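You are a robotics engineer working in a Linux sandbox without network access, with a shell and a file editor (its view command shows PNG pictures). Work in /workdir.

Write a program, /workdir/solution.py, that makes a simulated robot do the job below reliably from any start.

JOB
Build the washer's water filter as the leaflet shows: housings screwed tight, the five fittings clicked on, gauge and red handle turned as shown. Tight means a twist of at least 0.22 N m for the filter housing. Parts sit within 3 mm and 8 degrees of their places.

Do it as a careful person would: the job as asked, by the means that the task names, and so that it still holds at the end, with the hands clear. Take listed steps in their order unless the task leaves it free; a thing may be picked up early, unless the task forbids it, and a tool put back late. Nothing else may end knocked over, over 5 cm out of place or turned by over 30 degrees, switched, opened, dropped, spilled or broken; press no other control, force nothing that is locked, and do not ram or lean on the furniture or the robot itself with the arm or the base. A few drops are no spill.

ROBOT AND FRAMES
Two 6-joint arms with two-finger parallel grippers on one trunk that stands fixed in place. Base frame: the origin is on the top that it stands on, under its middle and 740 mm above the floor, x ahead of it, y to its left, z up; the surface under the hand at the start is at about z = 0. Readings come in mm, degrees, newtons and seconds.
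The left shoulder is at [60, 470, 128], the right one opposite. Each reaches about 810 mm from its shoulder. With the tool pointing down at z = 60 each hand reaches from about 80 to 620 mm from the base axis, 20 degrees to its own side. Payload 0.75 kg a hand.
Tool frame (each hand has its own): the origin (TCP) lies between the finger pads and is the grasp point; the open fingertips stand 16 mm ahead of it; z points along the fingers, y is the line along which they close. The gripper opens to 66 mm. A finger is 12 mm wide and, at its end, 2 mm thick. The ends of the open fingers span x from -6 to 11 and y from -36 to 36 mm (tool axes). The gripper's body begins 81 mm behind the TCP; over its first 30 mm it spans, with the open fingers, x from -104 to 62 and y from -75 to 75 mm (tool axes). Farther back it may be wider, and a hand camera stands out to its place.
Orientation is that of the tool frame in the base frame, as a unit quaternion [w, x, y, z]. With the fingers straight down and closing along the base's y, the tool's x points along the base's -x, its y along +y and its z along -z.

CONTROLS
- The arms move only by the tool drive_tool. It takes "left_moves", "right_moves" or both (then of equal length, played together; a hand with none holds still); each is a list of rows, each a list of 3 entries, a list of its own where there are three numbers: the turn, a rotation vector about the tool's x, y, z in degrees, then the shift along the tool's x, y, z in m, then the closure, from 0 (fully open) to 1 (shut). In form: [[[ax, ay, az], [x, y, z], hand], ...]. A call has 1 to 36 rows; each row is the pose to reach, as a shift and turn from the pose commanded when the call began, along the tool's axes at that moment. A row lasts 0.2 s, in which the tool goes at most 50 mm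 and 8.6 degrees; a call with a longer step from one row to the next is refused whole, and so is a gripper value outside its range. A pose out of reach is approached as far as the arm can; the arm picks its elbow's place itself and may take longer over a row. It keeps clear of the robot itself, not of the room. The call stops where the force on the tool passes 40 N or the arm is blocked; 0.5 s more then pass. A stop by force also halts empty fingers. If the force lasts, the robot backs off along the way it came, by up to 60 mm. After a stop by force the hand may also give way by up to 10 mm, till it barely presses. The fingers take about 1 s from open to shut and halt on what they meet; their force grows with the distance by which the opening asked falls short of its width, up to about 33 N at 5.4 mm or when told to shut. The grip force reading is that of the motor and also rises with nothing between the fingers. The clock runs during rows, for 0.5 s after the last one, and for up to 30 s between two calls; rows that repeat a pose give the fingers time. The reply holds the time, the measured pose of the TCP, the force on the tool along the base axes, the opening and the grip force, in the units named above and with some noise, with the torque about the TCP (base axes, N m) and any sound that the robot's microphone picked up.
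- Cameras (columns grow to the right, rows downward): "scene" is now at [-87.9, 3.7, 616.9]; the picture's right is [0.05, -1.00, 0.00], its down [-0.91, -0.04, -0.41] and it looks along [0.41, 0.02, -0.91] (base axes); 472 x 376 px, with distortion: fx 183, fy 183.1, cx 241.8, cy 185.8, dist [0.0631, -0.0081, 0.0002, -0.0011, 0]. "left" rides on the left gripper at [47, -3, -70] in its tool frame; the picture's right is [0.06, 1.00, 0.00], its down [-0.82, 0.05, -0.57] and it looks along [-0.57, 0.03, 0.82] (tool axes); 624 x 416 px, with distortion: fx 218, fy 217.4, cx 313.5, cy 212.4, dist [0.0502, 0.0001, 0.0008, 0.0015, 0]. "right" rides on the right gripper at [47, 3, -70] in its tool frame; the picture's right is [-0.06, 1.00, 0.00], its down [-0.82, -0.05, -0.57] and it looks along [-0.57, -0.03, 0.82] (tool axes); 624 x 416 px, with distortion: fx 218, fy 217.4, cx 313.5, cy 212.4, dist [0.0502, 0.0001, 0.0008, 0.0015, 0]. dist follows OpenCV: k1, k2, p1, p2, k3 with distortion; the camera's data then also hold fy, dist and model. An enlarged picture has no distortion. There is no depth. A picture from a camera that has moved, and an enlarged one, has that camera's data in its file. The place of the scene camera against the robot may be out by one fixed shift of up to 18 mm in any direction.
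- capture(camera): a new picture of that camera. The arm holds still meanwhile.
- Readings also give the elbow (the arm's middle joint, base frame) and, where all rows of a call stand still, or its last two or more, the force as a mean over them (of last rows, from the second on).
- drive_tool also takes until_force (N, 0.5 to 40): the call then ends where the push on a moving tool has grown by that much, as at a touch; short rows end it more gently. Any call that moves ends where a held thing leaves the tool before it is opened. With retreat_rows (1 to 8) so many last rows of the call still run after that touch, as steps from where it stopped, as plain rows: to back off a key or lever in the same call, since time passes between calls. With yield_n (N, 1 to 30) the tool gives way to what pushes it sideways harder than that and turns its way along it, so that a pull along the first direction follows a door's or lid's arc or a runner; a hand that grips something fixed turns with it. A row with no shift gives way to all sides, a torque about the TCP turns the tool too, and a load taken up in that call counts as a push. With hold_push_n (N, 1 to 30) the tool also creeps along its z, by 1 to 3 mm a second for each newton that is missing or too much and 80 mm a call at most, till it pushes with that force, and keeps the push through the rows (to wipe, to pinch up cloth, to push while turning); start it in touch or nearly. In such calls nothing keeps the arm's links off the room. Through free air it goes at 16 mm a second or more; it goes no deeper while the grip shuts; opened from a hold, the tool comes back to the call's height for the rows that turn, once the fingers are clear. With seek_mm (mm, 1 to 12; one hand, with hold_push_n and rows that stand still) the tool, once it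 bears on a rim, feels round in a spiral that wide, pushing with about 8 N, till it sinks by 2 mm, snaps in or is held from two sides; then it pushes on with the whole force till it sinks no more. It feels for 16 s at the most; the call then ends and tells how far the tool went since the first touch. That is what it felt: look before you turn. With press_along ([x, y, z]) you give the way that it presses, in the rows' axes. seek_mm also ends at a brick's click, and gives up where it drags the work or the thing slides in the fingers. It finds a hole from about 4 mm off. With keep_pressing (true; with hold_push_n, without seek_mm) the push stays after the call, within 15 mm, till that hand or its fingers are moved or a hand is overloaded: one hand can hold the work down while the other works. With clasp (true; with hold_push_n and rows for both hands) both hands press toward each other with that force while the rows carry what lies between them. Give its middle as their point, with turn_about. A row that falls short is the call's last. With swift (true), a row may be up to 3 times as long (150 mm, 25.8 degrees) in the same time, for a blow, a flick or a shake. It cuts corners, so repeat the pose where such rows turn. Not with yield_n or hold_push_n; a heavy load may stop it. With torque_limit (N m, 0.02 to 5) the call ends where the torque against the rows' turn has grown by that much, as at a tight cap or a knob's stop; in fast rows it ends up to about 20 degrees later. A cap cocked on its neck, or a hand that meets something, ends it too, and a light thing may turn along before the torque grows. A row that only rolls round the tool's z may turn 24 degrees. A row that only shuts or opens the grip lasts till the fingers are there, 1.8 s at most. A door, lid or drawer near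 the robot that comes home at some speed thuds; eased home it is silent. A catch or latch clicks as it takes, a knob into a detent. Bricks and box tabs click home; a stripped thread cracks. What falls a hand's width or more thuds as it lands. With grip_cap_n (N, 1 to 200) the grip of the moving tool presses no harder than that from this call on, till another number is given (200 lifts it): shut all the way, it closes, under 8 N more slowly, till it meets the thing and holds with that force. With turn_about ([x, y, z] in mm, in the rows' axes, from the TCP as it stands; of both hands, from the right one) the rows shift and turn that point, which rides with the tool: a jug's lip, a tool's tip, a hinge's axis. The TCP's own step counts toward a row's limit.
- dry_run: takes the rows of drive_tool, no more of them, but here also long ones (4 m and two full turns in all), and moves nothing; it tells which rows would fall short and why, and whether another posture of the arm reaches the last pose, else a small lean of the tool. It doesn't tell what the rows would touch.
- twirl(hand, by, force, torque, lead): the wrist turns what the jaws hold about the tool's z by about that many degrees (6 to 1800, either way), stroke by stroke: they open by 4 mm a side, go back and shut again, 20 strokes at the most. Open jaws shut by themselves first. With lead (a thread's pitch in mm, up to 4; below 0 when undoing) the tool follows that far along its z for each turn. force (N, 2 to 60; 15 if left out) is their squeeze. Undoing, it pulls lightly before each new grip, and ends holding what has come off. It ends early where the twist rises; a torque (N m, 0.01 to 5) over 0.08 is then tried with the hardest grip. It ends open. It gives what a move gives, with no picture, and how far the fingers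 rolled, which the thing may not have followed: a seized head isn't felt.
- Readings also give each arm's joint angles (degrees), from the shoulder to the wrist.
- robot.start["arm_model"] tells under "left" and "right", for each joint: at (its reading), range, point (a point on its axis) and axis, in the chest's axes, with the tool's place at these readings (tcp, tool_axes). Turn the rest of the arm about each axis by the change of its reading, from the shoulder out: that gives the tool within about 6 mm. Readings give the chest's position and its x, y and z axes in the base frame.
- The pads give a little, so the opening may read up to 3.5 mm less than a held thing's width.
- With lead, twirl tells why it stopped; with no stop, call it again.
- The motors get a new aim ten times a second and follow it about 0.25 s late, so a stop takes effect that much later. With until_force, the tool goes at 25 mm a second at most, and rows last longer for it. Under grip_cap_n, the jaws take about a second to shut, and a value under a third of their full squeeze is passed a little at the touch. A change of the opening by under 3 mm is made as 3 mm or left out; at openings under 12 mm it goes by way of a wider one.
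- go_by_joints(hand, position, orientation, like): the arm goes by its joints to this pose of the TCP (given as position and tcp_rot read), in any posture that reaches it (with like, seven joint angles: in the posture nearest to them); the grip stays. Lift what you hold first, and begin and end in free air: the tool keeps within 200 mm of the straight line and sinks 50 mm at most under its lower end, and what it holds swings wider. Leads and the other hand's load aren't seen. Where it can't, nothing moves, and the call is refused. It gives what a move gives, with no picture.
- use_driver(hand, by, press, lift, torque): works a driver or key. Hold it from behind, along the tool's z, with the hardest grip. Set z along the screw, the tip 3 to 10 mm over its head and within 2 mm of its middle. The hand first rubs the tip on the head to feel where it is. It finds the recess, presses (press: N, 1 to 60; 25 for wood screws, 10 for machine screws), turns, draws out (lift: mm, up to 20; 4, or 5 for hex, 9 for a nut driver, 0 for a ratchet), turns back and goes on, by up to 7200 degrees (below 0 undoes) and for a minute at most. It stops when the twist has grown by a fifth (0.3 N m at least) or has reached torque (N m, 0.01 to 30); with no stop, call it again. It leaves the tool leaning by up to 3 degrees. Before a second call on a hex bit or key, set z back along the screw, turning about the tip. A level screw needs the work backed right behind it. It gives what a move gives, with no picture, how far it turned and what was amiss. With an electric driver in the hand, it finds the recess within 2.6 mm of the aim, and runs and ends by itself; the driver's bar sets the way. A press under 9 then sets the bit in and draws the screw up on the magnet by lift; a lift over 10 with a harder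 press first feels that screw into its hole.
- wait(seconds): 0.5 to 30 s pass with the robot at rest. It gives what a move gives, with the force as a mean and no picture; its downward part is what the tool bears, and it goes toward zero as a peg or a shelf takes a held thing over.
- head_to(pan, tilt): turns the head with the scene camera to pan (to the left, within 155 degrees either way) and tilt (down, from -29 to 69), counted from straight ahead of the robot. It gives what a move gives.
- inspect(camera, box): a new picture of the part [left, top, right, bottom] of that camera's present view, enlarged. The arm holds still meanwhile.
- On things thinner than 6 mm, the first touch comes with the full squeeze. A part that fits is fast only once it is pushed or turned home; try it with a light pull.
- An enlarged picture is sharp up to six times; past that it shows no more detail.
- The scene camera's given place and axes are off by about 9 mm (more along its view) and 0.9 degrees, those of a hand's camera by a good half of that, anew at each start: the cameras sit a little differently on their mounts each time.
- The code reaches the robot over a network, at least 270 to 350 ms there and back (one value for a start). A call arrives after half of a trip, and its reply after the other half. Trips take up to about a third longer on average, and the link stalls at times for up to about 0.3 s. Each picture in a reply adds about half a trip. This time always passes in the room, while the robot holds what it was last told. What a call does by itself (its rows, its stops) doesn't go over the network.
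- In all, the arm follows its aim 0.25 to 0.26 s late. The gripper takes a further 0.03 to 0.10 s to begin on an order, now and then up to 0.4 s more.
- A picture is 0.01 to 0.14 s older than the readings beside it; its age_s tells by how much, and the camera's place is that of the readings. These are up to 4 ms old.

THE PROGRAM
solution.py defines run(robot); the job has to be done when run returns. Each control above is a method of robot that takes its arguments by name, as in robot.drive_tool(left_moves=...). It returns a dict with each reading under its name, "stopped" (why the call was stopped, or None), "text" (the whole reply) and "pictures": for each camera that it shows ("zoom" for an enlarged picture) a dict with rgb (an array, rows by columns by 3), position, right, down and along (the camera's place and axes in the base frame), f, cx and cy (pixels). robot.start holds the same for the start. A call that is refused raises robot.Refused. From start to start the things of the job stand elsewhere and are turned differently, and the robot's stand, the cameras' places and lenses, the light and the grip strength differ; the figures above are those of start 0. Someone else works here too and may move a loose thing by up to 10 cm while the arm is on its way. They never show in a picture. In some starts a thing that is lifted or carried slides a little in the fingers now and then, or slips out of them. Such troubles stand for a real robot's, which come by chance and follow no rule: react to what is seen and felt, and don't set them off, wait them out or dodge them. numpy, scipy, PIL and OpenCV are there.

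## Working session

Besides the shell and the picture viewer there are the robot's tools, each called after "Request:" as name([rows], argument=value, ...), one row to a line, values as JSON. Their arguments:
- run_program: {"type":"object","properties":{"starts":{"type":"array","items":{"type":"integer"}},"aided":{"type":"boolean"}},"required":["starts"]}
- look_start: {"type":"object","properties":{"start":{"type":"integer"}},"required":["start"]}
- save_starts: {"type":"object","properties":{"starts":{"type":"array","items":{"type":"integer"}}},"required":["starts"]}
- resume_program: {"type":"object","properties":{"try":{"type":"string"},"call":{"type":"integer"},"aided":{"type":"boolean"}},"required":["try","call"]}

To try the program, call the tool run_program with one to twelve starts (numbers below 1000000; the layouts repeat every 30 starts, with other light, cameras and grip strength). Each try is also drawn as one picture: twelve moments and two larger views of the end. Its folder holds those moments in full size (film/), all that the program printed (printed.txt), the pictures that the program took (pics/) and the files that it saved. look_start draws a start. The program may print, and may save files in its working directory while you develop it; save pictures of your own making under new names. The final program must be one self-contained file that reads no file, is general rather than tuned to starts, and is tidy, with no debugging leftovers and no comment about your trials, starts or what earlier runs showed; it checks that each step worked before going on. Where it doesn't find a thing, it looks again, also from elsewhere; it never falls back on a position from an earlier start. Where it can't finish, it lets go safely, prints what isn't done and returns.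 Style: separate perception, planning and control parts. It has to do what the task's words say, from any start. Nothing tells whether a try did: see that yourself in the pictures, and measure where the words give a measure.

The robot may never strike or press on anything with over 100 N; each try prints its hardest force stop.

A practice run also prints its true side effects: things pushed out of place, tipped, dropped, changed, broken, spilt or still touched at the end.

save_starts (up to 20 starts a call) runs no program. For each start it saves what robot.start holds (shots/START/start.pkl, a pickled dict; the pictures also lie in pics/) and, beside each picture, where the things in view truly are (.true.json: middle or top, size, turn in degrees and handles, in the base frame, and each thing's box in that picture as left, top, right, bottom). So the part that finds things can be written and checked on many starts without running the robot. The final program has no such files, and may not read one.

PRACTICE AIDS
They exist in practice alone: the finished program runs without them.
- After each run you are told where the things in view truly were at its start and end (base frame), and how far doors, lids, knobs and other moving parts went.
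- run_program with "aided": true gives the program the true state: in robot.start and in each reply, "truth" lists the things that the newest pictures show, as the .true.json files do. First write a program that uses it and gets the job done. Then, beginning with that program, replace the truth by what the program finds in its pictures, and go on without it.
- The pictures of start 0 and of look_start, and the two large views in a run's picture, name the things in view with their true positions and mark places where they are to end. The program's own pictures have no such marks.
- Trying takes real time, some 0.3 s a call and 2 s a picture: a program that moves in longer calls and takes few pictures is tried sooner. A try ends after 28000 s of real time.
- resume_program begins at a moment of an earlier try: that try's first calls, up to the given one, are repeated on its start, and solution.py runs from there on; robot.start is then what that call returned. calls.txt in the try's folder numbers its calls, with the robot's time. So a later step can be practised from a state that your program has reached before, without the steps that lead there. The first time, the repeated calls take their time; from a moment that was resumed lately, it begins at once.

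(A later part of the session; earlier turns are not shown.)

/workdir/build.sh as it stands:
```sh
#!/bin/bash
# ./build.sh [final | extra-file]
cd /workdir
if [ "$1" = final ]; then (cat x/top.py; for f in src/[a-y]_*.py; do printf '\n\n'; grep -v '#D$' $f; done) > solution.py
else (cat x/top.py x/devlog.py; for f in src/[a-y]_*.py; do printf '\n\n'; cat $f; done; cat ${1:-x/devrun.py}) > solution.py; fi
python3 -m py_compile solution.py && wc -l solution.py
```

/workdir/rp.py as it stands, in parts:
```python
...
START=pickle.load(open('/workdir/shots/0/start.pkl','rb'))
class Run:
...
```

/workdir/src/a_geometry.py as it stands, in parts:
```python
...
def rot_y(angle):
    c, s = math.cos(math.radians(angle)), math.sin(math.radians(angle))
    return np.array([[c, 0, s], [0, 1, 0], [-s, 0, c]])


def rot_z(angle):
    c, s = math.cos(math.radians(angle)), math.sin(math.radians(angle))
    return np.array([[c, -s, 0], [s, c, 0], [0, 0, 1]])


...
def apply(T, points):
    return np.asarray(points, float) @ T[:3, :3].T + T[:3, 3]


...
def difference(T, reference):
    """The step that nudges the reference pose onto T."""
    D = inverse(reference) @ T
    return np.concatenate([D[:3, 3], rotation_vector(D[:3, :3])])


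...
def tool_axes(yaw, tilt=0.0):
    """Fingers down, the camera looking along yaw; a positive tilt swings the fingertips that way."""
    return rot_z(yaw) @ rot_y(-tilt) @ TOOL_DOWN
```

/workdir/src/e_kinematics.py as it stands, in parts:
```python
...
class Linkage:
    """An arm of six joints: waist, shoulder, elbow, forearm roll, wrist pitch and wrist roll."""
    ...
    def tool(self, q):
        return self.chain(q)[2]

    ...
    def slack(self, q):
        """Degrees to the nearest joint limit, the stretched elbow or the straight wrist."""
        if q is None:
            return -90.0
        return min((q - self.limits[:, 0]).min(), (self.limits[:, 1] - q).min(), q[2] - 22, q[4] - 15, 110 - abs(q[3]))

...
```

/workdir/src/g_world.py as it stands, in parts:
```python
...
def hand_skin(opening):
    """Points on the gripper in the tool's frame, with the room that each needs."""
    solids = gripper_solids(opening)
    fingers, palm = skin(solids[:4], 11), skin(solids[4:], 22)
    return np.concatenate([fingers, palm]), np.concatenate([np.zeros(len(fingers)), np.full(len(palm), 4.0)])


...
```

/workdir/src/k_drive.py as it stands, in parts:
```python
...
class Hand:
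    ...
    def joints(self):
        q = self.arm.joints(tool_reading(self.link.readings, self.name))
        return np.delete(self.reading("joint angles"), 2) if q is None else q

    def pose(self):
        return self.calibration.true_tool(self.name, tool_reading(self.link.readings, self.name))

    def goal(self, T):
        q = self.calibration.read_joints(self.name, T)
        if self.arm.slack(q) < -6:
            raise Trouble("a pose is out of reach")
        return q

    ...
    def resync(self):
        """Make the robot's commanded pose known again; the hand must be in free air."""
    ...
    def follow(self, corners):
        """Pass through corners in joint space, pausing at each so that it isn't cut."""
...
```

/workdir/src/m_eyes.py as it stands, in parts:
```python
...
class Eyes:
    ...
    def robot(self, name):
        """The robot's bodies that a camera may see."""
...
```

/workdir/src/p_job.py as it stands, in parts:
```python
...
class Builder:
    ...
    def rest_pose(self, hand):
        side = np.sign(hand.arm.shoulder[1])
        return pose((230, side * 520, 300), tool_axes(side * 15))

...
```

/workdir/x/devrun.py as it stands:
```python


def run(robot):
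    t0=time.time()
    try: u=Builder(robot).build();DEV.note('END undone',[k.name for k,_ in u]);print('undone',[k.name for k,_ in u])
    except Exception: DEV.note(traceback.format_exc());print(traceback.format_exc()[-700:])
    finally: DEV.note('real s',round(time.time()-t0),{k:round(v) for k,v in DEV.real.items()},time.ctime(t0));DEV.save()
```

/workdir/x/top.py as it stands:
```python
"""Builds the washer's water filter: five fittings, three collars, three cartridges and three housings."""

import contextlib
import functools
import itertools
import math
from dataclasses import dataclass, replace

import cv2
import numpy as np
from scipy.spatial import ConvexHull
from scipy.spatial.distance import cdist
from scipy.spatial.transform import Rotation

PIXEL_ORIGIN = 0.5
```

```bash
cd /workdir && awk '$1>=520 && $1<=636' runs/018_start1/log.txt | grep -E "settle|==|move|!!|push|gripped|miss" | cut -c1-150
```

```text
 520     push 0.0 height 34.9 off [-1.33 -0.61] F [0.0, 1.8, 10.2] Tz 0.07 w 47.9 0.0
 521     push 0.0 height 34.9 off [-1.33 -0.61] F [0.1, 1.1, 10.4] Tz 0.01 w 47.9 0.1
 522     push 4.0 height 34.8 off [-1.43 -0.72] F [1.1, 6.8, 17.1] Tz -0.08 w 47.9 0.0
 523     push 8.0 height 34.8 off [-1.43 -0.72] F [3.7, 9.0, 19.9] Tz -0.02 w 47.9 0.1
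 527 == sediment cartridge (-88.0, 28.0) attempt 0
 527  move sediment cartridge right lean 0 cost 7.0 -> 0
 533       settle [ 0.31 -0.38 13.68] [ 0.05  0.87  1.45  0.03 -2.36 -0.09]
 534       settle [-1.78 -0.7   6.18] [-0.12  0.55  0.41  0.08 -1.26 -0.41]
 535       settle [-0.48 -0.5   3.13] [-0.03  0.38  0.06  0.08 -0.37 -0.11]
 537   gripped F [-3.0, -2.0, 2.4] Tz -0.01 w 34.0 33.1
 543       settle [-0.58  0.99 12.8 ] [-0.13 -0.01  2.47  0.16 -2.55 -0.04]
 544       settle [0.51 1.5  8.58] [ 0.01 -0.02  1.68  0.11 -1.5  -0.32]
 545       settle [ 1.1  -0.39  5.3 ] [ 0.15  0.25  0.57 -0.08 -0.8   0.24]
 550  move sediment cartridge left lean 0 cost 3.2 -> None
 559       settle [-0.43  0.75 -0.23] [-0.07  0.19 -0.34  0.05  0.27 -0.31]
 561   gripped F [-0.7, -1.3, 7.4] Tz 0.02 w 33.7 32.8
 565     miss [ 0.05  0.57 20.78 -0.42  0.16 -0.04]
 567     miss [-1.72  1.28  5.95 -0.12  0.39  0.1 ]
 568       settle [-1.13  1.46 -1.29] [-0.1   0.35 -0.77  0.1   0.47 -0.24]
 569       settle [ 0.45  0.56 -0.16] [ 0.1  -0.04  0.03 -0.04 -0.13 -0.  ]
 570       settle [ 0.36 -1.04  0.73] [ 0.03 -0.07  0.25 -0.1   0.01  0.1 ]
 571       settle [-0.35 -0.23  1.54] [-0.04 -0.07  0.4  -0.04 -0.47 -0.13]
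 572     push 0.0 height 71.6 off [-0.14 -0.23] F [0.8, -1.3, 4.1] Tz 0.01 w 33.7 33.1
 573     push 0.0 height 69.6 off [-0.04 -0.24] F [0.3, -1.1, 3.7] Tz 0.0 w 33.7 32.6
 574     push 0.0 height 66.8 off [1.06 0.74] F [0.0, -1.6, 4.8] Tz 0.01 w 33.7 33.4
 575     push 0.0 height 63.9 off [0.97 0.23] F [1.0, -5.1, 5.8] Tz -0.02 w 33.7 33.1
 576     push 0.0 height 61.4 off [0.97 0.32] F [1.2, -2.9, 4.5] Tz -0.06 w 33.7 33.0
 577     push 0.0 height 59.4 off [0.88 0.61] F [1.1, -2.8, 4.4] Tz -0.03 w 33.7 33.4
 578     push 0.0 height 57.3 off [0.99 0.5 ] F [-0.2, -2.4, 4.7] Tz 0.0 w 33.7 33.0
 579     push 0.0 height 55.2 off [0.69 0.59] F [1.5, -1.7, 4.3] Tz -0.02 w 33.7 33.4
 580     push 0.0 height 52.6 off [0.9  0.39] F [-0.1, -1.7, 4.7] Tz -0.01 w 33.7 33.1
 581     push 0.0 height 51.1 off [1.1  0.28] F [-0.4, -1.6, 9.8] Tz -0.04 w 33.7 33.0
 582     push 0.0 height 51.0 off [1.21 0.08] F [1.5, -4.0, 13.4] Tz -0.07 w 33.7 32.9
 583     push 4.0 height 50.8 off [ 1.41 -0.23] F [3.5, -8.4, 15.7] Tz 0.05 w 33.7 32.8
 584     push 8.0 height 49.8 off [1.42 0.07] F [1.2, -4.7, 16.0] Tz -0.09 w 33.7 33.0
 585     push 8.0 height 49.7 off [1.41 0.07] F [0.9, -2.4, 15.6] Tz -0.07 w 33.7 33.5
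 586     push 12.0 height 48.3 off [0.52 0.66] F [1.1, -4.7, 18.9] Tz -0.02 w 33.7 33.2
 587     push 12.0 height 47.8 off [0.32 0.86] F [2.1, -5.5, 19.6] Tz 0.02 w 33.7 32.7
 588     push 16.0 height 44.2 off [-0.78  2.35] F [0.9, -1.1, 18.5] Tz 0.02 w 33.7 32.8
 589     push 16.0 height 42.9 off [-0.88  2.64] F [2.1, -4.1, 23.0] Tz 0.0 w 33.7 32.4
 590     push 16.0 height 42.1 off [-1.07  2.64] F [1.3, -1.9, 23.4] Tz 0.0 w 33.7 33.2
 591     push 20.0 height 39.7 off [-1.06  2.63] F [-1.3, 1.7, 22.1] Tz -0.01 w 33.7 33.0
 592     push 20.0 height 39.5 off [-1.06  2.63] F [1.0, -1.2, 25.9] Tz -0.01 w 33.7 33.1
 593     push 24.0 height 37.7 off [-1.56  2.62] F [0.1, 2.8, 24.2] Tz -0.2 w 33.3 32.7
 594     push 24.0 height 37.4 off [-1.46  2.72] F [2.8, -4.3, 29.5] Tz -0.12 w 33.3 32.5
 601       settle [-0.34  1.06  0.17] [ 0.    0.    0.03  0.03 -0.35 -0.23]
 602       settle [-1.23  0.37  0.73] [-0.12  0.37 -0.42 -0.    0.3   0.06]
 603       settle [-0.64  0.45 -0.35] [ 0.05  0.21 -0.39 -0.23  0.3   0.11]
 604       settle [0.26 0.26 0.76] [ 0.06  0.05  0.07 -0.04 -0.12  0.09]
 605     push 0.0 height 42.2 off [ 0.46 -0.15] F [0.5, -1.4, 5.3] Tz -0.01 w 22.4 0.1
 606     push 0.0 height 40.8 off [ 0.67 -0.56] F [1.6, -2.3, 10.4] Tz 0.07 w 22.4 0.6
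 607     push 0.0 height 40.7 off [ 1.07 -1.06] F [2.6, -4.9, 12.1] Tz 0.05 w 22.4 0.5
 608     push 4.0 height 40.0 off [ 1.98 -2.36] F [5.7, -10.1, 19.1] Tz 0.09 w 22.4 0.3
 609     push 8.0 height 39.9 off [ 1.89 -2.16] F [4.3, -6.7, 20.4] Tz 0.06 w 22.4 0.8
 610     push 12.0 height 37.7 off [ 1.49 -1.37] F [5.2, -9.7, 23.8] Tz 0.02 w 22.4 0.1
 611     push 12.0 height 36.4 off [ 1.29 -0.88] F [5.9, -10.5, 23.7] Tz 0.07 w 22.4 0.2
 612     push 12.0 height 36.4 off [ 1.29 -0.88] F [5.9, -10.5, 24.0] Tz 0.04 w 22.4 0.3
 613     push 16.0 height 36.4 off [ 1.29 -0.88] F [2.1, -1.0, 19.8] Tz -0.02 w 22.4 1.0
 614     push 20.0 height 36.4 off [ 1.29 -0.88] F [2.9, -2.4, 26.0] Tz -0.04 w 22.4 0.3
 615     push 24.0 height 36.3 off [ 1.29 -0.88] F [6.6, -11.2, 35.0] Tz 0.0 w 22.4 0.6
 619 == carbon cartridge (0.0, 28.0) attempt 0
 619  move carbon cartridge right lean 0 cost 2.9 -> None
 628       settle [ 0.89  0.1  14.97] [-0.05  0.36  2.21  0.33 -2.36 -0.2 ]
 629       settle [ 1.37 -0.28  9.59] [ 0.19  0.13  1.6  -0.14 -1.67  0.07]
 630       settle [-0.31 -0.38  4.8 ] [ 0.07  0.21  0.54 -0.19 -0.8   0.04]
 631       settle [-0.8   0.02  2.39] [-0.02  0.23  0.04 -0.14 -0.22 -0.06]
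 633   gripped F [3.4, 5.8, 9.8] Tz 0.0 w 34.0 33.4
```

```bash
cd /workdir && awk '$1>=0 && $1<=533' runs/018_start1/log.txt | grep -E "settle|==|move|!!|TROUBLE" | awk '/==|move|!!|TROUBLE/{print;p=1;next} p{print;p=0}' | cut -c1-150
```

```text
  45 == inlet coupling (-138.0, -36.0) attempt 0
  45  move inlet coupling right lean 48 cost 9.7 -> 0
  52       settle [ 0.39 -0.36  4.14] [-0.09  0.75  0.23 -0.38 -1.12  0.61]
  70  move inlet coupling left lean 0 cost 3.8 -> None
  78       settle [ 2.08  0.53 -0.2 ] [ 0.25  0.05 -0.12  0.32 -0.01 -0.56]
 101    !! drive_tool None snap
 105 == valve handle (-66.0, -36.0) attempt 0
 105  move valve handle right lean -102 cost 9.1 -> 90
 113       settle [-0.03  1.04 13.84] [-0.11  1.02  0.89  0.03 -1.58 -0.23]
 133  move valve handle right lean 48 cost 9.7 -> 0
 140       settle [ 0.86  0.95 12.59] [ 0.16  1.92  0.63 -1.44 -1.53  2.37]
 160  move valve handle left lean 0 cost 3.8 -> None
 169       settle [-0.97  1.24  0.23] [-0.28  0.06 -0.01  0.07 -0.32 -0.19]
 172 TROUBLE the fingers closed to 22.4 mm on the valve handle
 186 == valve handle (-66.0, -36.0) attempt 1
 186  move valve handle left lean 0 cost 3.8 -> None
 193       settle [ 0.26  1.14 -0.21] [ 0.11  0.02 -0.07 -0.15 -0.2   0.32]
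 214    !! drive_tool None snap
 218 == bleed cap (0.0, -36.0) attempt 0
 218  move bleed cap right lean 0 cost 4.3 -> None
 226       settle [ 1.23  0.39 12.82] [ 0.18  1.78  1.09  0.11 -2.86 -0.18]
 262    !! drive_tool None snap
 266 == pressure gauge (66.0, -36.0) attempt 0
 266  move pressure gauge right lean 0 cost 3.2 -> None
 272       settle [-1.1  -0.09 13.12] [-0.05  1.53  0.56  0.   -1.9   0.04]
 304    !! drive_tool None snap
 308 == outlet coupling (138.0, -36.0) attempt 0
 308  move outlet coupling right lean 48 cost 8.7 -> 0
 315       settle [-1.72  1.76 14.33] [-0.24  1.68  0.18 -0.18 -1.98  0.2 ]
 335  move outlet coupling right lean 0 cost 3.8 -> None
 342       settle [-0.6   1.29 12.87] [-0.37  2.02  1.26  0.13 -3.19 -0.72]
 376    !! drive_tool None snap
 380 == collar (-88.0, 28.0) attempt 0
 380  move collar left lean 0 cost 5.7 -> None
 388       settle [-1.09  0.75  0.31] [-0.03  0.13 -0.11 -0.04 -0.22  0.02]
 406 == collar (0.0, 28.0) attempt 0
 406  move collar left lean 0 cost 6.1 -> None
 412       settle [-1.    0.69 -0.66] [ 0.07  0.09 -0.24  0.03  0.1  -0.04]
 431 == collar (88.0, 28.0) attempt 0
 431  move collar left lean 0 cost 10.2 -> 0
 438       settle [-0.37  0.18 -1.04] [ 0.08 -0.21 -0.04 -0.1   0.06  0.27]
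 454  move collar right lean 0 cost 6.2 -> None
 463       settle [-0.34  0.9  11.34] [-0.17  1.2   1.08  0.21 -2.41 -0.4 ]
 527 == sediment cartridge (-88.0, 28.0) attempt 0
 527  move sediment cartridge right lean 0 cost 7.0 -> 0
 533       settle [ 0.31 -0.38 13.68] [ 0.05  0.87  1.45  0.03 -2.36 -0.09]
```

```bash
cd /workdir && python3 - <<'E'
from rp import *
import collections
for run in ('018_start1','018_start2','018_start3','018_start4','017_start0'):
    R=Run(run);c=collections.defaultdict(list)
    for i,x in enumerate(R.calls):
        for k in x[2]: c[k].append(i+1)
    print(run,{k:(len(v),v[:4]) for k,v in c.items() if len(v)<200})
R=Run('018_start1')
for n in range(44,75):
    r=R.calls[n-1][2]
    print(n,R.calls[n-1][0],r.get('time_s'),r.get('right_position'),r.get('right_joint angles'),r.get('right_wrist_force'),r.get('right_width'))
E
awk '$1>=45 && $1<=135' runs/018_start1/log.txt | grep -E "settle|lowered|grip" | cut -c1-150
```

```text
018_start1 {'2.31 times; it has an f, cx and cy of its own': (9, [9, 179, 931, 1106]), '2.39 times; it has an f, cx and cy of its own': (18, [10, 11, 180, 181]), '2.30 times; it has an f, cx and cy of its own': (9, [12, 182, 934, 1109]), '3.17 times; it has an f, cx and cy of its own': (9, [13, 183, 935, 1110]), '3.65 times; it has an f, cx and cy of its own': (9, [14, 184, 936, 1111]), '3.64 times; it has an f, cx and cy of its own': (9, [15, 185, 937, 1112]), '3.18 times; it has an f, cx and cy of its own': (9, [16, 186, 938, 1113]), 'right hand out of reach, approached as far as the arm can': (2, [50, 54]), 'left_mean force': (86, [55, 68, 81, 103]), 'right_mean force': (86, [55, 68, 81, 103]), 'heard': (5, [101, 214, 262, 304]), 'stopped in row 2 (right hand)': (1, [692])}
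018_start2 {'taken': (179, [3, 6, 8, 19]), '2.64 times; it has an f, cx and cy of its own': (8, [9, 167, 190, 213]), '2.74 times; it has an f, cx and cy of its own': (8, [10, 168, 191, 214]), '2.73 times; it has an f, cx and cy of its own': (8, [11, 169, 192, 215]), '2.63 times; it has an f, cx and cy of its own': (8, [12, 170, 193, 216]), '3.63 times; it has an f, cx and cy of its own': (16, [13, 16, 171, 174]), '4.17 times; it has an f, cx and cy of its own': (8, [14, 172, 195, 218]), '4.16 times; it has an f, cx and cy of its own': (8, [15, 173, 196, 219]), 'left_mean force': (91, [53, 64, 76, 88]), 'right_mean force': (91, [53, 64, 76, 88]), 'heard': (4, [120, 253, 282, 338]), 'left hand out of reach, approached as far as the arm can': (1, [499])}
018_start3 {'taken': (188, [3, 7, 9, 19]), '2.57 times; it has an f, cx and cy of its own': (23, [10, 154, 189, 207]), '2.67 times; it has an f, cx and cy of its own': (23, [11, 155, 190, 208]), '2.66 times; it has an f, cx and cy of its own': (23, [12, 156, 191, 209]), '2.56 times; it has an f, cx and cy of its own': (23, [13, 157, 192, 210]), '3.54 times; it has an f, cx and cy of its own': (46, [14, 17, 158, 161]), '4.07 times; it has an f, cx and cy of its own': (23, [15, 159, 194, 212]), '4.06 times; it has an f, cx and cy of its own': (23, [16, 160, 195, 213]), 'left_mean force': (70, [58, 69, 80, 91]), 'right_mean force': (70, [58, 69, 80, 91]), 'heard': (5, [122, 264, 299, 357]), 'stopped in row 2 (right hand)': (2, [669, 714]), 'stopped in row 2 (left hand)': (1, [766]), 'left hand out of reach, approached as far as the arm can': (126, [774, 776, 777, 778])}
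018_start4 {'taken': (194, [3, 6, 8, 19]), '2.84 times; it has an f, cx and cy of its own': (14, [9, 134, 143, 152]), '2.94 times; it has an f, cx and cy of its own': (14, [10, 135, 144, 153]), '2.93 times; it has an f, cx and cy of its own': (14, [11, 136, 145, 154]), '2.83 times; it has an f, cx and cy of its own': (14, [12, 137, 146, 155]), '3.90 times; it has an f, cx and cy of its own': (28, [13, 16, 138, 141]), '4.49 times; it has an f, cx and cy of its own': (14, [14, 139, 148, 157]), '4.48 times; it has an f, cx and cy of its own': (14, [15, 140, 149, 158]), 'left_mean force': (70, [54, 66, 80, 102]), 'right_mean force': (70, [54, 66, 80, 102]), 'heard': (4, [100, 183, 215, 304])}
017_start0 {'2.77 times; it has an f, cx and cy of its own': (17, [10, 110, 183, 253]), '2.87 times; it has an f, cx and cy of its own': (17, [11, 111, 184, 254]), '2.86 times; it has an f, cx and cy of its own': (17, [12, 112, 185, 255]), '2.76 times; it has an f, cx and cy of its own': (17, [13, 113, 186, 256]), '3.81 times; it has an f, cx and cy of its own': (34, [14, 17, 114, 117]), '4.38 times; it has an f, cx and cy of its own': (17, [15, 115, 188, 258]), '4.37 times; it has an f, cx and cy of its own': (17, [16, 116, 189, 259]), 'left_mean force': (81, [58, 71, 85, 100]), 'right_mean force': (81, [58, 71, 85, 100]), 'heard': (2, [158, 315]), 'stopped in row 12 (right hand)': (1, [176]), 'stopped in row 6 (right hand)': (1, [948]), 'left hand out of reach, approached as far as the arm can': (4, [1025, 1026, 1027, 1028])}
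44 capture None None None None None
45 drive_tool 92.8 [236.0, -521.8, 297.8] [-16.3, -32.3, 0.0, 106.1, -0.1, 104.8, -0.5] [1.5, 0.6, -7.3] 66.0
46 drive_tool 107.6 [196.1, -315.7, 113.6] [75.6, -16.0, 0.0, 136.0, -28.5, 78.3, -26.9] [0.1, 0.5, 5.0] 40.9
47 drive_tool 110.0 [108.6, -284.7, 54.1] [113.8, -9.2, 0.0, 148.9, -40.7, 66.6, -38.2] [-1.9, 0.9, 5.0] 40.9
48 capture None None None None None
49 drive_tool 112.1 [107.3, -282.8, 40.4] [114.1, -5.9, 0.0, 149.5, -41.9, 63.7, -35.4] [-0.9, 2.1, 5.6] 40.9
50 drive_tool 113.5 [108.3, -283.6, 31.0] [113.8, -3.9, 0.0, 150.3, -42.9, 61.4, -33.4] [-2.0, 2.1, 5.4] 40.9
51 capture None None None None None
52 drive_tool 116.1 [107.0, -283.6, 24.7] [114.2, -2.3, 0.0, 150.5, -43.5, 60.3, -31.8] [-2.4, 3.0, 4.6] 40.9
53 drive_tool 117.9 [107.1, -282.8, 23.8] [114.0, -2.2, 0.0, 150.5, -43.6, 59.9, -31.9] [-0.8, 1.8, 5.9] 40.9
54 drive_tool 119.2 [107.3, -283.2, 23.4] [114.0, -2.2, 0.0, 150.6, -43.7, 59.8, -31.9] [-0.8, 2.3, 4.6] 40.9
55 drive_tool 120.6 [107.6, -283.6, 23.2] [114.0, -2.2, 0.0, 150.7, -43.7, 59.8, -31.9] [-0.8, 2.1, 3.7] 23.4
56 drive_tool 122.5 [108.2, -280.2, 76.1] [113.9, -12.9, 0.0, 146.8, -39.8, 70.9, -42.6] [0.2, -0.3, -9.0] 23.4
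57 capture None None None None None
58 drive_tool 128.7 [82.4, -213.0, 398.5] [85.3, -23.4, 0.0, 81.3, -0.4, 102.2, -60.3] [-1.1, -1.1, -5.4] 23.4
59 drive_tool 133.5 [38.8, 205.9, 123.6] [84.9, 42.0, 0.0, 59.9, 40.5, 38.8, -58.2] [-0.2, 4.0, 3.7] 23.4
60 drive_tool 134.6 [38.3, 203.4, 92.7] [84.9, 44.3, 0.0, 60.5, 40.7, 38.7, -58.3] [0.8, 4.3, 4.5] 23.4
61 drive_tool 136.6 [39.6, 202.0, 55.3] [84.9, 46.9, 0.0, 62.8, 44.0, 35.5, -62.8] [0.4, 3.8, 3.4] 23.4
62 capture None None None None None
63 drive_tool 139.2 [39.2, 201.3, 41.2] [84.9, 47.8, 0.0, 64.1, 46.5, 33.7, -65.8] [1.1, 3.4, 3.7] 23.4
64 drive_tool 141.4 [39.5, 201.8, 34.7] [84.9, 48.6, 0.0, 63.6, 46.3, 33.7, -65.9] [0.4, -0.9, 3.2] 23.4
65 drive_tool 143.6 [39.8, 200.9, 31.8] [84.7, 48.8, 0.0, 64.0, 47.6, 33.5, -67.1] [1.3, 3.4, 3.7] 23.4
66 drive_tool 145.1 [39.4, 199.9, 25.0] [84.8, 49.1, 0.0, 64.7, 48.9, 32.7, -68.5] [1.8, 4.3, 3.5] 23.4
67 drive_tool 146.1 [39.2, 197.9, 23.5] [84.8, 49.1, 0.0, 64.6, 47.6, 33.6, -67.0] [-1.3, -3.5, -5.7] 23.4
68 drive_tool 147.3 [39.3, 197.8, 24.3] [84.8, 49.1, 0.0, 64.5, 47.5, 33.6, -66.7] [1.0, 6.4, -5.6] 41.2
69 drive_tool 149.3 [39.3, 200.5, 94.6] [84.8, 44.1, 0.0, 60.2, 39.5, 40.2, -56.5] [-0.2, -1.4, -6.1] 41.2
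70 capture None None None None None
71 drive_tool 154.8 [406.0, -201.1, 267.2] [30.0, 3.0, 0.0, 82.4, 18.0, 77.0, -25.3] [11.2, 7.0, 4.5] 41.2
72 drive_tool 158.8 [236.1, -520.1, 310.6] [-15.8, -31.6, 0.0, 103.0, -0.1, 107.1, 0.1] [7.1, -0.8, 6.2] 41.2
73 drive_tool 163.3 [234.3, -520.7, 309.9] [-16.0, -31.7, 0.0, 103.2, -0.1, 107.4, 0.1] [5.9, -1.1, 4.4] 41.2
74 capture None None None None None
  52       settle [ 0.39 -0.36  4.14] [-0.09  0.75  0.23 -0.38 -1.12  0.61]
  53       settle [0.52 0.44 3.22] [ 0.13  0.68  0.2  -0.21 -0.68  0.71]
  55   gripped F [-0.8, 2.1, 3.7] Tz -0.03 w 23.4 33.3
  63       settle [ 0.19  0.66 13.16] [-0.07  1.21  0.3   1.66 -0.61 -2.  ]
  64       settle [0.5  1.14 6.67] [-0.06  0.4   0.73  1.75 -0.62 -1.85]
  65       settle [0.71 0.31 3.88] [ 0.07  0.31  0.17  0.38 -0.29 -0.66]
  66     lowered 0.5 [ 0.23 -0.62  4.19] F [1.8, 4.3, 3.5] Tz 0.25 w 23.4 33.2
  78       settle [ 2.08  0.53 -0.2 ] [ 0.25  0.05 -0.12  0.32 -0.01 -0.56]
  79       settle [-0.24  0.73  0.32] [-0.03  0.    0.08 -0.06 -0.36  0.23]
  81   gripped F [-1.0, -0.1, 9.8] Tz 0.02 w 23.8 32.9
  88       settle [-0.1   0.77  0.37] [ 0.06  0.25 -0.26 -0.06  0.16 -0.13]
  89       settle [0.   0.38 1.08] [ 0.    0.2  -0.05  0.05 -0.07  0.18]
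 113       settle [-0.03  1.04 13.84] [-0.11  1.02  0.89  0.03 -1.58 -0.23]
 114       settle [-1.02  0.35  6.77] [-0.14  0.48  0.43  0.1  -1.04 -0.26]
 115       settle [0.37 0.26 4.15] [ 0.03  0.26  0.35 -0.06 -0.5   0.09]
 117   gripped F [0.8, -0.9, 5.0] Tz 0.02 w 22.8 32.8
 124       settle [-0.29 -0.02 11.67] [-0.11  1.42  0.65  0.18 -1.83 -0.28]
 125       settle [ 0.29 -0.91  6.69] [ 0.05  0.8   0.39  0.03 -1.35 -0.12]
 126       settle [ 0.69 -0.    3.79] [ 0.09  0.27  0.49  0.06 -1.04  0.38]
 127       settle [-0.1   0.1   1.87] [-0.02  0.11  0.28  0.01 -0.55  0.05]
 128     lowered 0.5 [-0.3   0.11  2.04] F [0.9, 2.0, 4.4] Tz 0.04 w 22.8 32.1
 129     lowered -1.5 [-0.2   0.01  0.64] F [-0.7, 2.4, 4.8] Tz 0.05 w 22.8 32.7
```

```bash
cd /workdir && python3 - <<'E'
from rp import *
print(Linkage(START,'left').limits, START['arm_model']['left']['range'])
for run in ('018_start1','018_start2','018_start3','017_start0'):
    R=Run(run);m=0
    for i,x in enumerate(R.calls):
        for k,v in x[2].items():
            if 'out of reach' in k and m<8:
                m+=1;h=k.split()[0];print(run,i+1,v,x[2][h+'_position'],x[2][h+'_joint angles'],x[2][h+'_wrist_force'])
E
./lg 018_start2 480 512; ./lg 018_start3 640 790 "turned"
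```

```text
[[-175.  175.]
 [-104.   70.]
 [   2.  178.]
 [-175.  175.]
 [-105.  126.]
 [-175.  175.]] [[-175.0, 175.0], [-104.0, 70.0], [0.0, 0.0], [2.0, 178.0], [-175.0, 175.0], [-105.0, 126.0], [-175.0, 175.0]]
018_start1 50 row 3 (row 3: the arm would meet the robot's body; short by 4.0 mm and 0.0 degrees) [108.3, -283.6, 31.0] [113.8, -3.9, 0.0, 150.3, -42.9, 61.4, -33.4] [-2.0, 2.1, 5.4]
018_start1 54 row 2 (row 2: the arm would meet the robot's body; short by 4.0 mm and 0.0 degrees) [107.3, -283.2, 23.4] [114.0, -2.2, 0.0, 150.6, -43.7, 59.8, -31.9] [-0.8, 2.3, 4.6]
018_start2 499 row 5 (row 5: the arm is stretched; short by 10.0 mm and 0.0 degrees) [288.5, -61.1, 132.7] [66.7, 56.7, 0.0, 16.1, 0.0, 104.8, 44.1] [-4.3, 11.7, -1.7]
018_start3 774 row 4 (row 4: the arm would meet the robot's body; short by 7.0 mm and 0.0 degrees) [131.1, 328.9, 54.7] [92.2, -16.2, 0.0, 148.6, -24.4, 67.4, 114.9] [0.1, -1.4, 5.4]
018_start3 776 row 3 (row 3: the arm would meet the robot's body; short by 4.0 mm and 1.0 degrees) [131.0, 328.9, 53.7] [92.2, -16.1, 0.0, 148.8, -24.5, 67.1, 115.0] [-0.3, -3.8, 3.2]
018_start3 777 row 4 (row 4: the arm would meet the robot's body; short by 4.0 mm and 0.0 degrees) [132.6, 330.4, 55.0] [91.4, -16.2, 0.0, 148.6, -24.3, 67.7, 114.6] [-1.7, -7.4, -0.7]
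018_start3 778 row 3 (row 3: the arm would meet the robot's body; short by 3.0 mm and 1.0 degrees) [132.7, 330.4, 56.3] [91.3, -16.4, 0.0, 148.4, -24.1, 68.1, 114.7] [1.9, -2.7, -1.6]
018_start3 779 row 3 (row 3: the arm would meet the robot's body; short by 4.0 mm and 1.0 degrees) [132.0, 330.4, 59.4] [91.7, -16.9, 0.0, 148.1, -24.0, 68.9, 114.9] [1.3, -3.0, -0.7]
018_start3 780 row 5 (row 5: the arm would meet the robot's body; short by 3.0 mm and 0.0 degrees) [133.7, 330.6, 62.7] [91.3, -17.4, 0.0, 147.8, -24.2, 69.7, 114.4] [-0.7, -0.4, 5.9]
018_start3 781 row 2 (row 2: the arm would meet the robot's body; short by 5.0 mm and 0.0 degrees) [133.7, 330.9, 62.5] [91.3, -17.3, 0.0, 147.9, -24.2, 69.7, 114.4] [-0.6, -0.7, 6.2]
018_start3 799 row 2 (row 2: the arm would meet the robot's body; short by 5.0 mm and 0.0 degrees) [132.2, 332.2, 69.4] [91.4, -19.2, 0.0, 147.4, -23.5, 71.4, 113.3] [1.2, -1.1, 5.7]
017_start0 1025 row 5 (row 5: the arm would meet the robot's body; short by 3.0 mm and 0.0 degrees) [58.7, 301.3, 46.7] [122.6, -18.9, 0.0, 153.0, -31.2, 60.1, 93.6] [-2.0, -0.2, 5.7]
017_start0 1026 row 5 (row 5: the arm would meet the robot's body; short by 4.0 mm and 0.0 degrees) [59.6, 300.7, 46.8] [122.5, -18.6, 0.0, 152.9, -31.5, 60.3, 93.9] [-2.6, -0.6, 6.8]
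017_start0 1027 row 5 (row 5: the arm would meet the robot's body; short by 4.0 mm and 0.0 degrees) [60.5, 301.6, 45.2] [122.3, -18.6, 0.0, 153.3, -31.6, 59.8, 93.6] [-0.8, -1.7, 4.8]
017_start0 1028 row 1 (row 1: the arm would meet the robot's body; short by 3.0 mm and 0.0 degrees) [60.6, 301.5, 45.1] [122.3, -18.6, 0.0, 153.3, -31.7, 59.8, 93.8] [-0.2, -1.4, 4.8]
 485     push 0.0 height 49.6 off [ 0.02 -0.6 ] F [11.2, -25.8, 4.4] Tz -0.03 w 48.1 0.0
 489     manifold left 0.81 250 px 7 [-0.08  0.26  0.16  0.07  0.1   0.06]
 489     seated 0.91 140 [-0.21 -0.64  8.05 -7.81  5.12  0.04] TRUE xy [0.4 0.2] z [35.0, 58.0] yaw 112 tilt 11 mani [262.0, -60.0] -83.0
 493     push 0.0 height 50.2 off [-0.87  0.17] F [12.4, -27.3, 1.9] Tz -0.06 w 48.1 0.0
 494     push 0.0 height 47.9 off [-1.17  0.17] F [11.4, -26.8, 3.0] Tz -0.03 w 48.1 0.0
 495     push 0.0 height 47.9 off [-0.77 -0.23] F [9.6, -23.0, 1.8] Tz -0.03 w 48.1 0.1
 498 TROUBLE the collar does not go home
 511     manifold scene 0.88 380 px 13 [-0.21 -0.12  0.17 -0.03  0.03 -0.11]
 511 == collar (0.0, 28.0) attempt 1
 640     push 0.0 height 46.4 off [0.02 0.28] F [8.2, 17.3, 5.3] Tz 0.06 w 22.2 0.2
 641     push 4.0 height 44.7 off [-0.46 -1.11] F [-1.7, -5.9, -4.3] Tz 0.02 w 22.2 0.1
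 642     push 4.0 height 44.7 off [-0.46 -1.31] F [1.7, 4.2, 0.8] Tz 0.03 w 22.2 0.0
 643     push 8.0 height 44.4 off [-0.45 -1.3 ] F [3.3, 7.9, 6.9] Tz -0.01 w 22.2 0.0
 644     push 12.0 height 44.4 off [-0.55 -1.39] F [1.3, 5.9, 7.6] Tz -0.03 w 22.2 0.0
 645     push 16.0 height 44.3 off [-0.75 -1.49] F [6.7, 14.4, 18.2] Tz 0.03 w 22.2 0.0
 646     push 20.0 height 44.2 off [-0.94 -1.59] F [-2.5, -2.1, 12.3] Tz -0.05 w 22.2 0.1
 647     push 24.0 height 43.6 off [-1.14 -2.49] F [5.5, 14.4, 22.4] Tz -0.03 w 22.2 0.1
 648     push 28.0 height 43.5 off [-1.33 -2.48] F [5.6, 17.4, 24.9] Tz 0.02 w 22.2 0.2
 649     push 32.0 height 43.3 off [-1.63 -2.57] F [5.4, 20.5, 30.2] Tz -0.03 w 22.2 0.1
 653     manifold right 0.98 96 px 5 [-0.25 -0.12 -0.    0.03  0.05 -0.03]
 653     seated 0.74 70 [-0.79 -0.71  5.    0.72 -2.77 -0.01] TRUE xy [ 2.5 -1.4] z [40.0, 136.0] yaw 100 tilt 4 mani [230.0, 99.0] -91.0
 659     push 0.0 height 43.4 off [-0.23 -0.03] F [8.3, 18.6, 3.7] Tz 0.03 w 21.6 0.1
 660     push 0.0 height 43.3 off [-0.33 -0.13] F [9.1, 19.3, 5.2] Tz 0.0 w 21.6 0.4
 661     push 4.0 height 43.3 off [-0.42 -0.31] F [6.3, 14.7, 5.7] Tz -0.03 w 21.6 0.1
 662     push 8.0 height 43.3 off [-0.52 -0.51] F [1.7, 2.6, 1.6] Tz 0.04 w 21.6 0.2
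 663     push 12.0 height 43.3 off [-0.62 -0.8 ] F [6.1, 13.7, 10.6] Tz 0.01 w 21.6 0.1
 664     push 16.0 height 43.3 off [-0.71 -1.2 ] F [2.0, 3.9, 9.0] Tz 0.01 w 21.6 0.0
 665     push 20.0 height 42.8 off [-0.81 -1.69] F [2.7, 6.8, 14.7] Tz -0.01 w 21.6 0.1
 666     push 24.0 height 42.8 off [-0.9  -1.79] F [4.7, 11.7, 20.2] Tz -0.01 w 21.6 0.1
 667     push 28.0 height 42.8 off [-1.   -1.78] F [6.5, 19.2, 25.7] Tz -0.04 w 21.6 0.1
 668     push 32.0 height 42.7 off [-1.2  -1.78] F [5.3, 13.4, 25.9] Tz -0.05 w 21.6 0.0
 669    !! drive_tool stopped in row 2 (right hand): the force on the tool passed its limit at 40 N (the readings are from after the stop); the commanded pose i
 669     push 36.0 height 42.5 off [-1.2  -1.57] F [3.1, 5.8, 3.9] Tz 0.0 w 21.3 0.1
 673     manifold right 0.92 94 px 5 [ 0.14  0.24  0.   -0.03  0.09 -0.03]
 673     seated 0.74 68 [-0.74 -0.52  5.04  0.53 -2.72 -0.01] TRUE xy [ 1.5 -1.4] z [40.0, 135.0] yaw 100 tilt 4 mani [230.0, 99.0] -91.0
 681     push 0.0 height 44.0 off [-0.5   0.24] F [6.7, 14.7, 3.7] Tz -0.04 w 21.6 0.0
 682     push 0.0 height 44.0 off [-0.51  0.64] F [7.7, 15.0, 4.0] Tz -0.02 w 21.6 0.1
 683     push 4.0 height 42.8 off [-0.6   0.65] F [4.9, 11.1, 3.2] Tz -0.02 w 21.6 0.1
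 684     push 4.0 height 42.8 off [-0.79  0.15] F [1.2, -0.3, 0.5] Tz -0.03 w 21.6 0.0
 685     push 8.0 height 42.8 off [-0.69  0.06] F [0.4, 3.0, 3.2] Tz 0.04 w 21.3 0.0
 686     push 12.0 height 42.8 off [-0.48 -0.44] F [5.3, 11.3, 11.4] Tz 0.0 w 21.6 0.2
 687     push 16.0 height 42.8 off [-0.48 -0.53] F [6.8, 16.7, 16.1] Tz 0.03 w 21.6 0.0
 688     push 20.0 height 42.8 off [-0.48 -0.53] F [2.9, 6.8, 12.8] Tz 0.05 w 21.6 0.0
 689     push 24.0 height 42.8 off [-0.58 -0.52] F [0.1, 0.4, 13.6] Tz -0.02 w 21.6 0.1
 690     push 28.0 height 42.8 off [-0.58 -0.52] F [-3.0, -5.9, 14.4] Tz -0.02 w 21.6 0.1
 691     push 32.0 height 42.7 off [-0.58 -0.52] F [4.1, 12.6, 27.8] Tz -0.07 w 21.6 0.0
 692     push 36.0 height 42.5 off [-0.68 -0.52] F [1.5, 7.7, 25.2] Tz -0.07 w 21.6 0.1
 696     manifold right 0.95 91 px 5 [-0.13 -0.25  0.14  0.02  0.07  0.05]
 696     seated 0.79 75 [-0.81 -0.7   5.37  0.66 -2.74 -0.01] TRUE xy [ 2.5 -1.4] z [40.0, 135.0] yaw 101 tilt 4 mani [230.0, 99.0] -91.0
 704     push 0.0 height 42.6 off [-0.74  0.53] F [8.1, 18.8, 3.7] Tz 0.05 w 22.2 0.1
 705     push 0.0 height 42.5 off [-0.93  0.24] F [6.9, 17.8, 6.1] Tz 0.01 w 22.2 0.2
 706     push 4.0 height 42.4 off [-0.93  0.14] F [4.7, 12.9, 4.5] Tz -0.01 w 22.2 0.1
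 707     push 8.0 height 42.4 off [-0.83  0.15] F [3.2, 9.2, 5.4] Tz 0.0 w 22.2 0.0
 708     push 12.0 height 42.4 off [-1.32 -0.34] F [1.1, 3.9, 5.0] Tz 0.0 w 22.2 0.0
 709     push 16.0 height 42.4 off [-1.32 -0.44] F [0.8, 5.6, 8.2] Tz 0.1 w 22.2 0.0
 710     push 20.0 height 42.4 off [-1.41 -0.63] F [0.0, 3.1, 11.0] Tz -0.01 w 22.2 0.1
 711     push 24.0 height 42.1 off [-1.5  -1.93] F [1.1, 5.7, 18.8] Tz -0.02 w 22.2 0.1
 712     push 28.0 height 42.1 off [-1.6  -1.83] F [-0.9, -0.4, 18.4] Tz -0.04 w 22.2 0.0
 713     push 32.0 height 42.0 off [-1.6  -1.83] F [-0.9, 4.6, 22.4] Tz -0.08 w 22.2 0.1
 714    !! drive_tool stopped in row 2 (right hand): the force on the tool passed its limit at 40 N (the readings are from after the stop); the commanded pose i
 714     push 36.0 height 40.6 off [-1.7  -1.33] F [1.3, 3.6, 3.1] Tz -0.02 w 22.2 0.0
 717 TROUBLE the resin cartridge does not go home
 730     manifold scene 0.82 168 px 13 [-0.2  -0.45  0.18 -0.11 -0.12 -0.15]
 730 == resin cartridge (88.0, 28.0) attempt 1
 733     manifold left 0.9 63 px 6 [-0.3   0.28 -0.22  0.   -0.08 -0.03]
 733     seated 0.53 84 [-0.58 -0.26  5.85  0.31 -2.7   0.01] TRUE xy [ 1.5 -1.4] z [38.0, 133.0] yaw 101 tilt 4 mani [230.0, 99.0] -91.0
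 741     push 0.0 height 42.2 off [-1.18 -0.12] F [1.5, -3.4, 11.2] Tz 0.01 w 21.9 0.3
 742     push 0.0 height 41.8 off [ 0.03 -0.72] F [5.3, -9.7, 17.0] Tz 0.03 w 22.2 0.7
 743     push 4.0 height 41.5 off [ 0.63 -0.23] F [5.9, -11.4, 17.6] Tz 0.0 w 21.9 0.8
 744     push 8.0 height 41.0 off [2.14 0.17] F [4.8, -6.8, 18.2] Tz 0.02 w 22.2 0.9
 745     push 12.0 height 37.1 off [2.14 1.17] F [-1.3, 6.8, 14.3] Tz -0.02 w 22.2 0.2
 746     push 12.0 height 36.5 off [2.05 1.26] F [4.1, -6.0, 24.2] Tz -0.04 w 22.2 0.5
 747     push 16.0 height 36.3 off [1.76 2.13] F [2.0, -1.5, 26.4] Tz -0.04 w 22.2 1.0
 748     push 20.0 height 36.2 off [1.66 2.43] F [4.9, -5.2, 32.6] Tz 0.0 w 22.2 1.4
 749     push 24.0 height 35.9 off [1.46 3.03] F [4.6, -7.1, 38.4] Tz 0.08 w 22.2 0.7
 753     manifold left 0.96 70 px 5 [-0.27  0.09 -0.47  0.05 -0.1  -0.1 ]
 753     seated 0.74 77 [-0.08  0.27  1.37 -0.11 -0.57  0.  ] TRUE xy [ 0.5 -0.5] z [34.0, 126.0] yaw 101 tilt 1 mani [230.0, 99.0] -91.0
 758     push 0.0 height 38.1 off [-0.29 -0.11] F [1.5, -1.5, 4.6] Tz -0.02 w 22.5 0.1
 759     push 0.0 height 36.1 off [-0.19 -0.52] F [3.4, -4.7, 12.6] Tz -0.03 w 22.5 0.8
 760     push 0.0 height 36.1 off [-0.19 -0.52] F [4.6, -9.3, 15.9] Tz 0.02 w 22.8 0.1
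 761     push 4.0 height 36.1 off [-0.19 -0.52] F [-1.5, 5.5, 7.9] Tz -0.02 w 22.8 0.2
 762     push 8.0 height 36.0 off [-0.09 -0.42] F [2.5, -5.5, 20.3] Tz -0.04 w 22.5 0.2
 763     push 12.0 height 35.9 off [-0.09 -0.03] F [4.2, -10.9, 26.5] Tz 0.02 w 22.5 0.4
 764     push 16.0 height 35.6 off [-0.59  0.07] F [-1.3, 3.3, 21.5] Tz -0.04 w 22.5 0.4
 765     push 20.0 height 35.6 off [-0.69  0.17] F [0.9, -1.7, 27.6] Tz 0.01 w 22.5 0.3
 766    !! drive_tool stopped in row 2 (left hand): the force on the tool passed its limit at 40 N (the readings are from after the stop); the commanded pose is
 766     push 24.0 height 35.6 off [-0.78  0.06] F [2.8, -6.2, 3.4] Tz -0.01 w 22.5 0.0
 770     manifold left 0.99 73 px 5 [-0.09  0.1  -0.09  0.07 -0.1   0.02]
 770     seated 0.76 84 [-0.06  0.38  0.03 -0.42 -0.41 -0.  ] TRUE xy [-0.4 -1.5] z [34.0, 126.0] yaw 101 tilt 0 mani [230.0, 99.0] -91.0
 770 == housing (-88.0, 28.0) attempt 0
 770  move housing left lean -65 cost 10.8 -> 0
 772     part [(4322, 0.69, 0.63), (3464, 0.56, 0.36)] [ 0.63  1.9   2.07  0.05  0.32 -0.  ] err [ 1.9 -1.3  0.6] tilt 90/90
 775     part [(3995, 0.7, 0.66)] [ 0.27 -0.48  0.11 -0.02 -0.19  0.  ] err [ 1.8 -1.4  0.2] tilt 90/90
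 782   gripped F [-3.6, -2.1, 17.1] Tz 0.06 w 36.0 33.3
 782 TROUBLE the fingers closed to 36.0 mm on the housing
```

```bash
cd /workdir
cat > x/e12.py <<'E'


def run(robot):
    B=Builder(robot);rng=np.random.default_rng(1);out=[]
    for hand in B.hands.values():
        hand.resync();hand.follow([hand.goal(B.rest_pose(hand))])
    t0=time.time()
    for name,count in (('left',500),('right',250)):
        hand=B.hands[name];arm=hand.arm;side=np.sign(arm.shoulder[1]);n=0
        while n<count:
            if rng.random()<0.7:
                a=np.radians(rng.uniform(-135,30))*side;r=rng.uniform(90,270);p=arm.shoulder*[1,1,0]+[r*np.cos(a),r*np.sin(a),rng.uniform(15,220)]
            else: p=np.array([rng.uniform(-60,200),rng.uniform(-150,150),rng.uniform(15,200)])
            R=rot_z(rng.uniform(0,360))@rot_y(rng.uniform(0,70)*(rng.random()<0.7))@tool_axes(rng.uniform(0,360))
            q=arm.joints(pose(p,R))
            if arm.slack(q)<2: continue
            pts,rad=hand_skin(40)
            if (apply(arm.tool(q),pts)[:,2]-rad).min()<0: continue
            mid=np.array([q[0],-25,85,0,100,q[5]])
            path=list(np.linspace(hand.command,mid,7)[1:])+list(mid+(q-mid)*(1-(1-np.linspace(0,1,31)[1:,None])**2))
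            O=arm.tool(hand.command);steps=[difference(arm.tool(x),O) for x in path]
            n+=1
            try: r=robot.dry_run(**{name+'_moves':[[s[3:].tolist(),(s[:3]/1000).tolist(),0.4] for s in steps]});txt=r['text']
            except robot.Refused as e: txt='REFUSED '+str(e)
            out.append((name,np.array(path),txt))
    pickle.dump(out,open('dry.pkl','wb'))
    print(time.time()-t0)
    for o in out[:3]: print(o[2][:400])
E
./build.sh x/e12.py
```

```text
2207 solution.py
```

Request:
run_program(starts=[0], aided=true)

```text
start 0: the program ran to its end; ended at 264 s after 755 calls; force stops 0; side effects: none; picture: runs/019_start0/film.png
truly, at the start (base frame, mm): filter manifold middle [209.0, 7.0, 34.0], turned -107.0 degrees; sealing collar middle [389.0, 377.0, 5.0], turned -160.0 degrees; sediment cartridge middle [129.0, -248.0, 46.0], turned 86.0 degrees; sealing collar middle [281.0, 355.0, 5.0], turned -132.0 degrees; carbon cartridge middle [432.0, 68.0, 46.0], turned -35.0 degrees; sealing collar middle [370.0, 223.0, 5.0], turned 127.0 degrees; resin cartridge middle [380.0, -140.0, 46.0], turned 62.0 degrees; filter housing middle [489.0, 262.0, 27.0], turned 9.0 degrees; filter housing middle [80.0, 280.0, 27.0], turned -42.0 degrees; filter housing middle [439.0, 482.0, 27.0], turned -87.0 degrees; inlet coupling middle [360.0, -81.0, 13.0], turned -8.0 degrees; outlet coupling middle [257.0, -341.0, 13.0], turned -41.0 degrees; valve handle middle [295.0, -249.0, 12.0], turned -137.0 degrees; bleed cap middle [456.0, -222.0, 10.0], turned -34.0 degrees; pressure gauge middle [389.0, -276.0, 17.0], turned 112.0 degrees; filter leaflet middle [623.0, -65.0, 133.0], turned -89.0 degrees
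truly, at the end (base frame, mm): filter manifold middle [209.0, 7.0, 34.0], turned -107.0 degrees; sealing collar middle [389.0, 377.0, 5.0], turned -160.0 degrees; sediment cartridge middle [129.0, -248.0, 46.0], turned 86.0 degrees; sealing collar middle [281.0, 355.0, 5.0], turned -132.0 degrees; carbon cartridge middle [432.0, 68.0, 46.0], turned -35.0 degrees; sealing collar middle [370.0, 223.0, 5.0], turned 127.0 degrees; resin cartridge middle [380.0, -140.0, 46.0], turned 62.0 degrees; filter housing middle [489.0, 262.0, 27.0], turned 9.0 degrees; filter housing middle [80.0, 280.0, 27.0], turned -42.0 degrees; filter housing middle [439.0, 482.0, 27.0], turned -87.0 degrees; inlet coupling middle [360.0, -81.0, 13.0], turned -8.0 degrees; outlet coupling middle [257.0, -341.0, 13.0], turned -41.0 degrees; valve handle middle [295.0, -249.0, 12.0], turned -137.0 degrees; bleed cap middle [456.0, -222.0, 10.0], turned -34.0 degrees; pressure gauge middle [389.0, -276.0, 17.0], turned 112.0 degrees
224.56384992599487
every row is in reach
every row is in reach
left hand would fall short: row 34, 35, 36 (row 34: the arm would meet the robot's body; short by 4.0 mm and 0.0 degrees; no clear posture reaches the last pose from here)
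```

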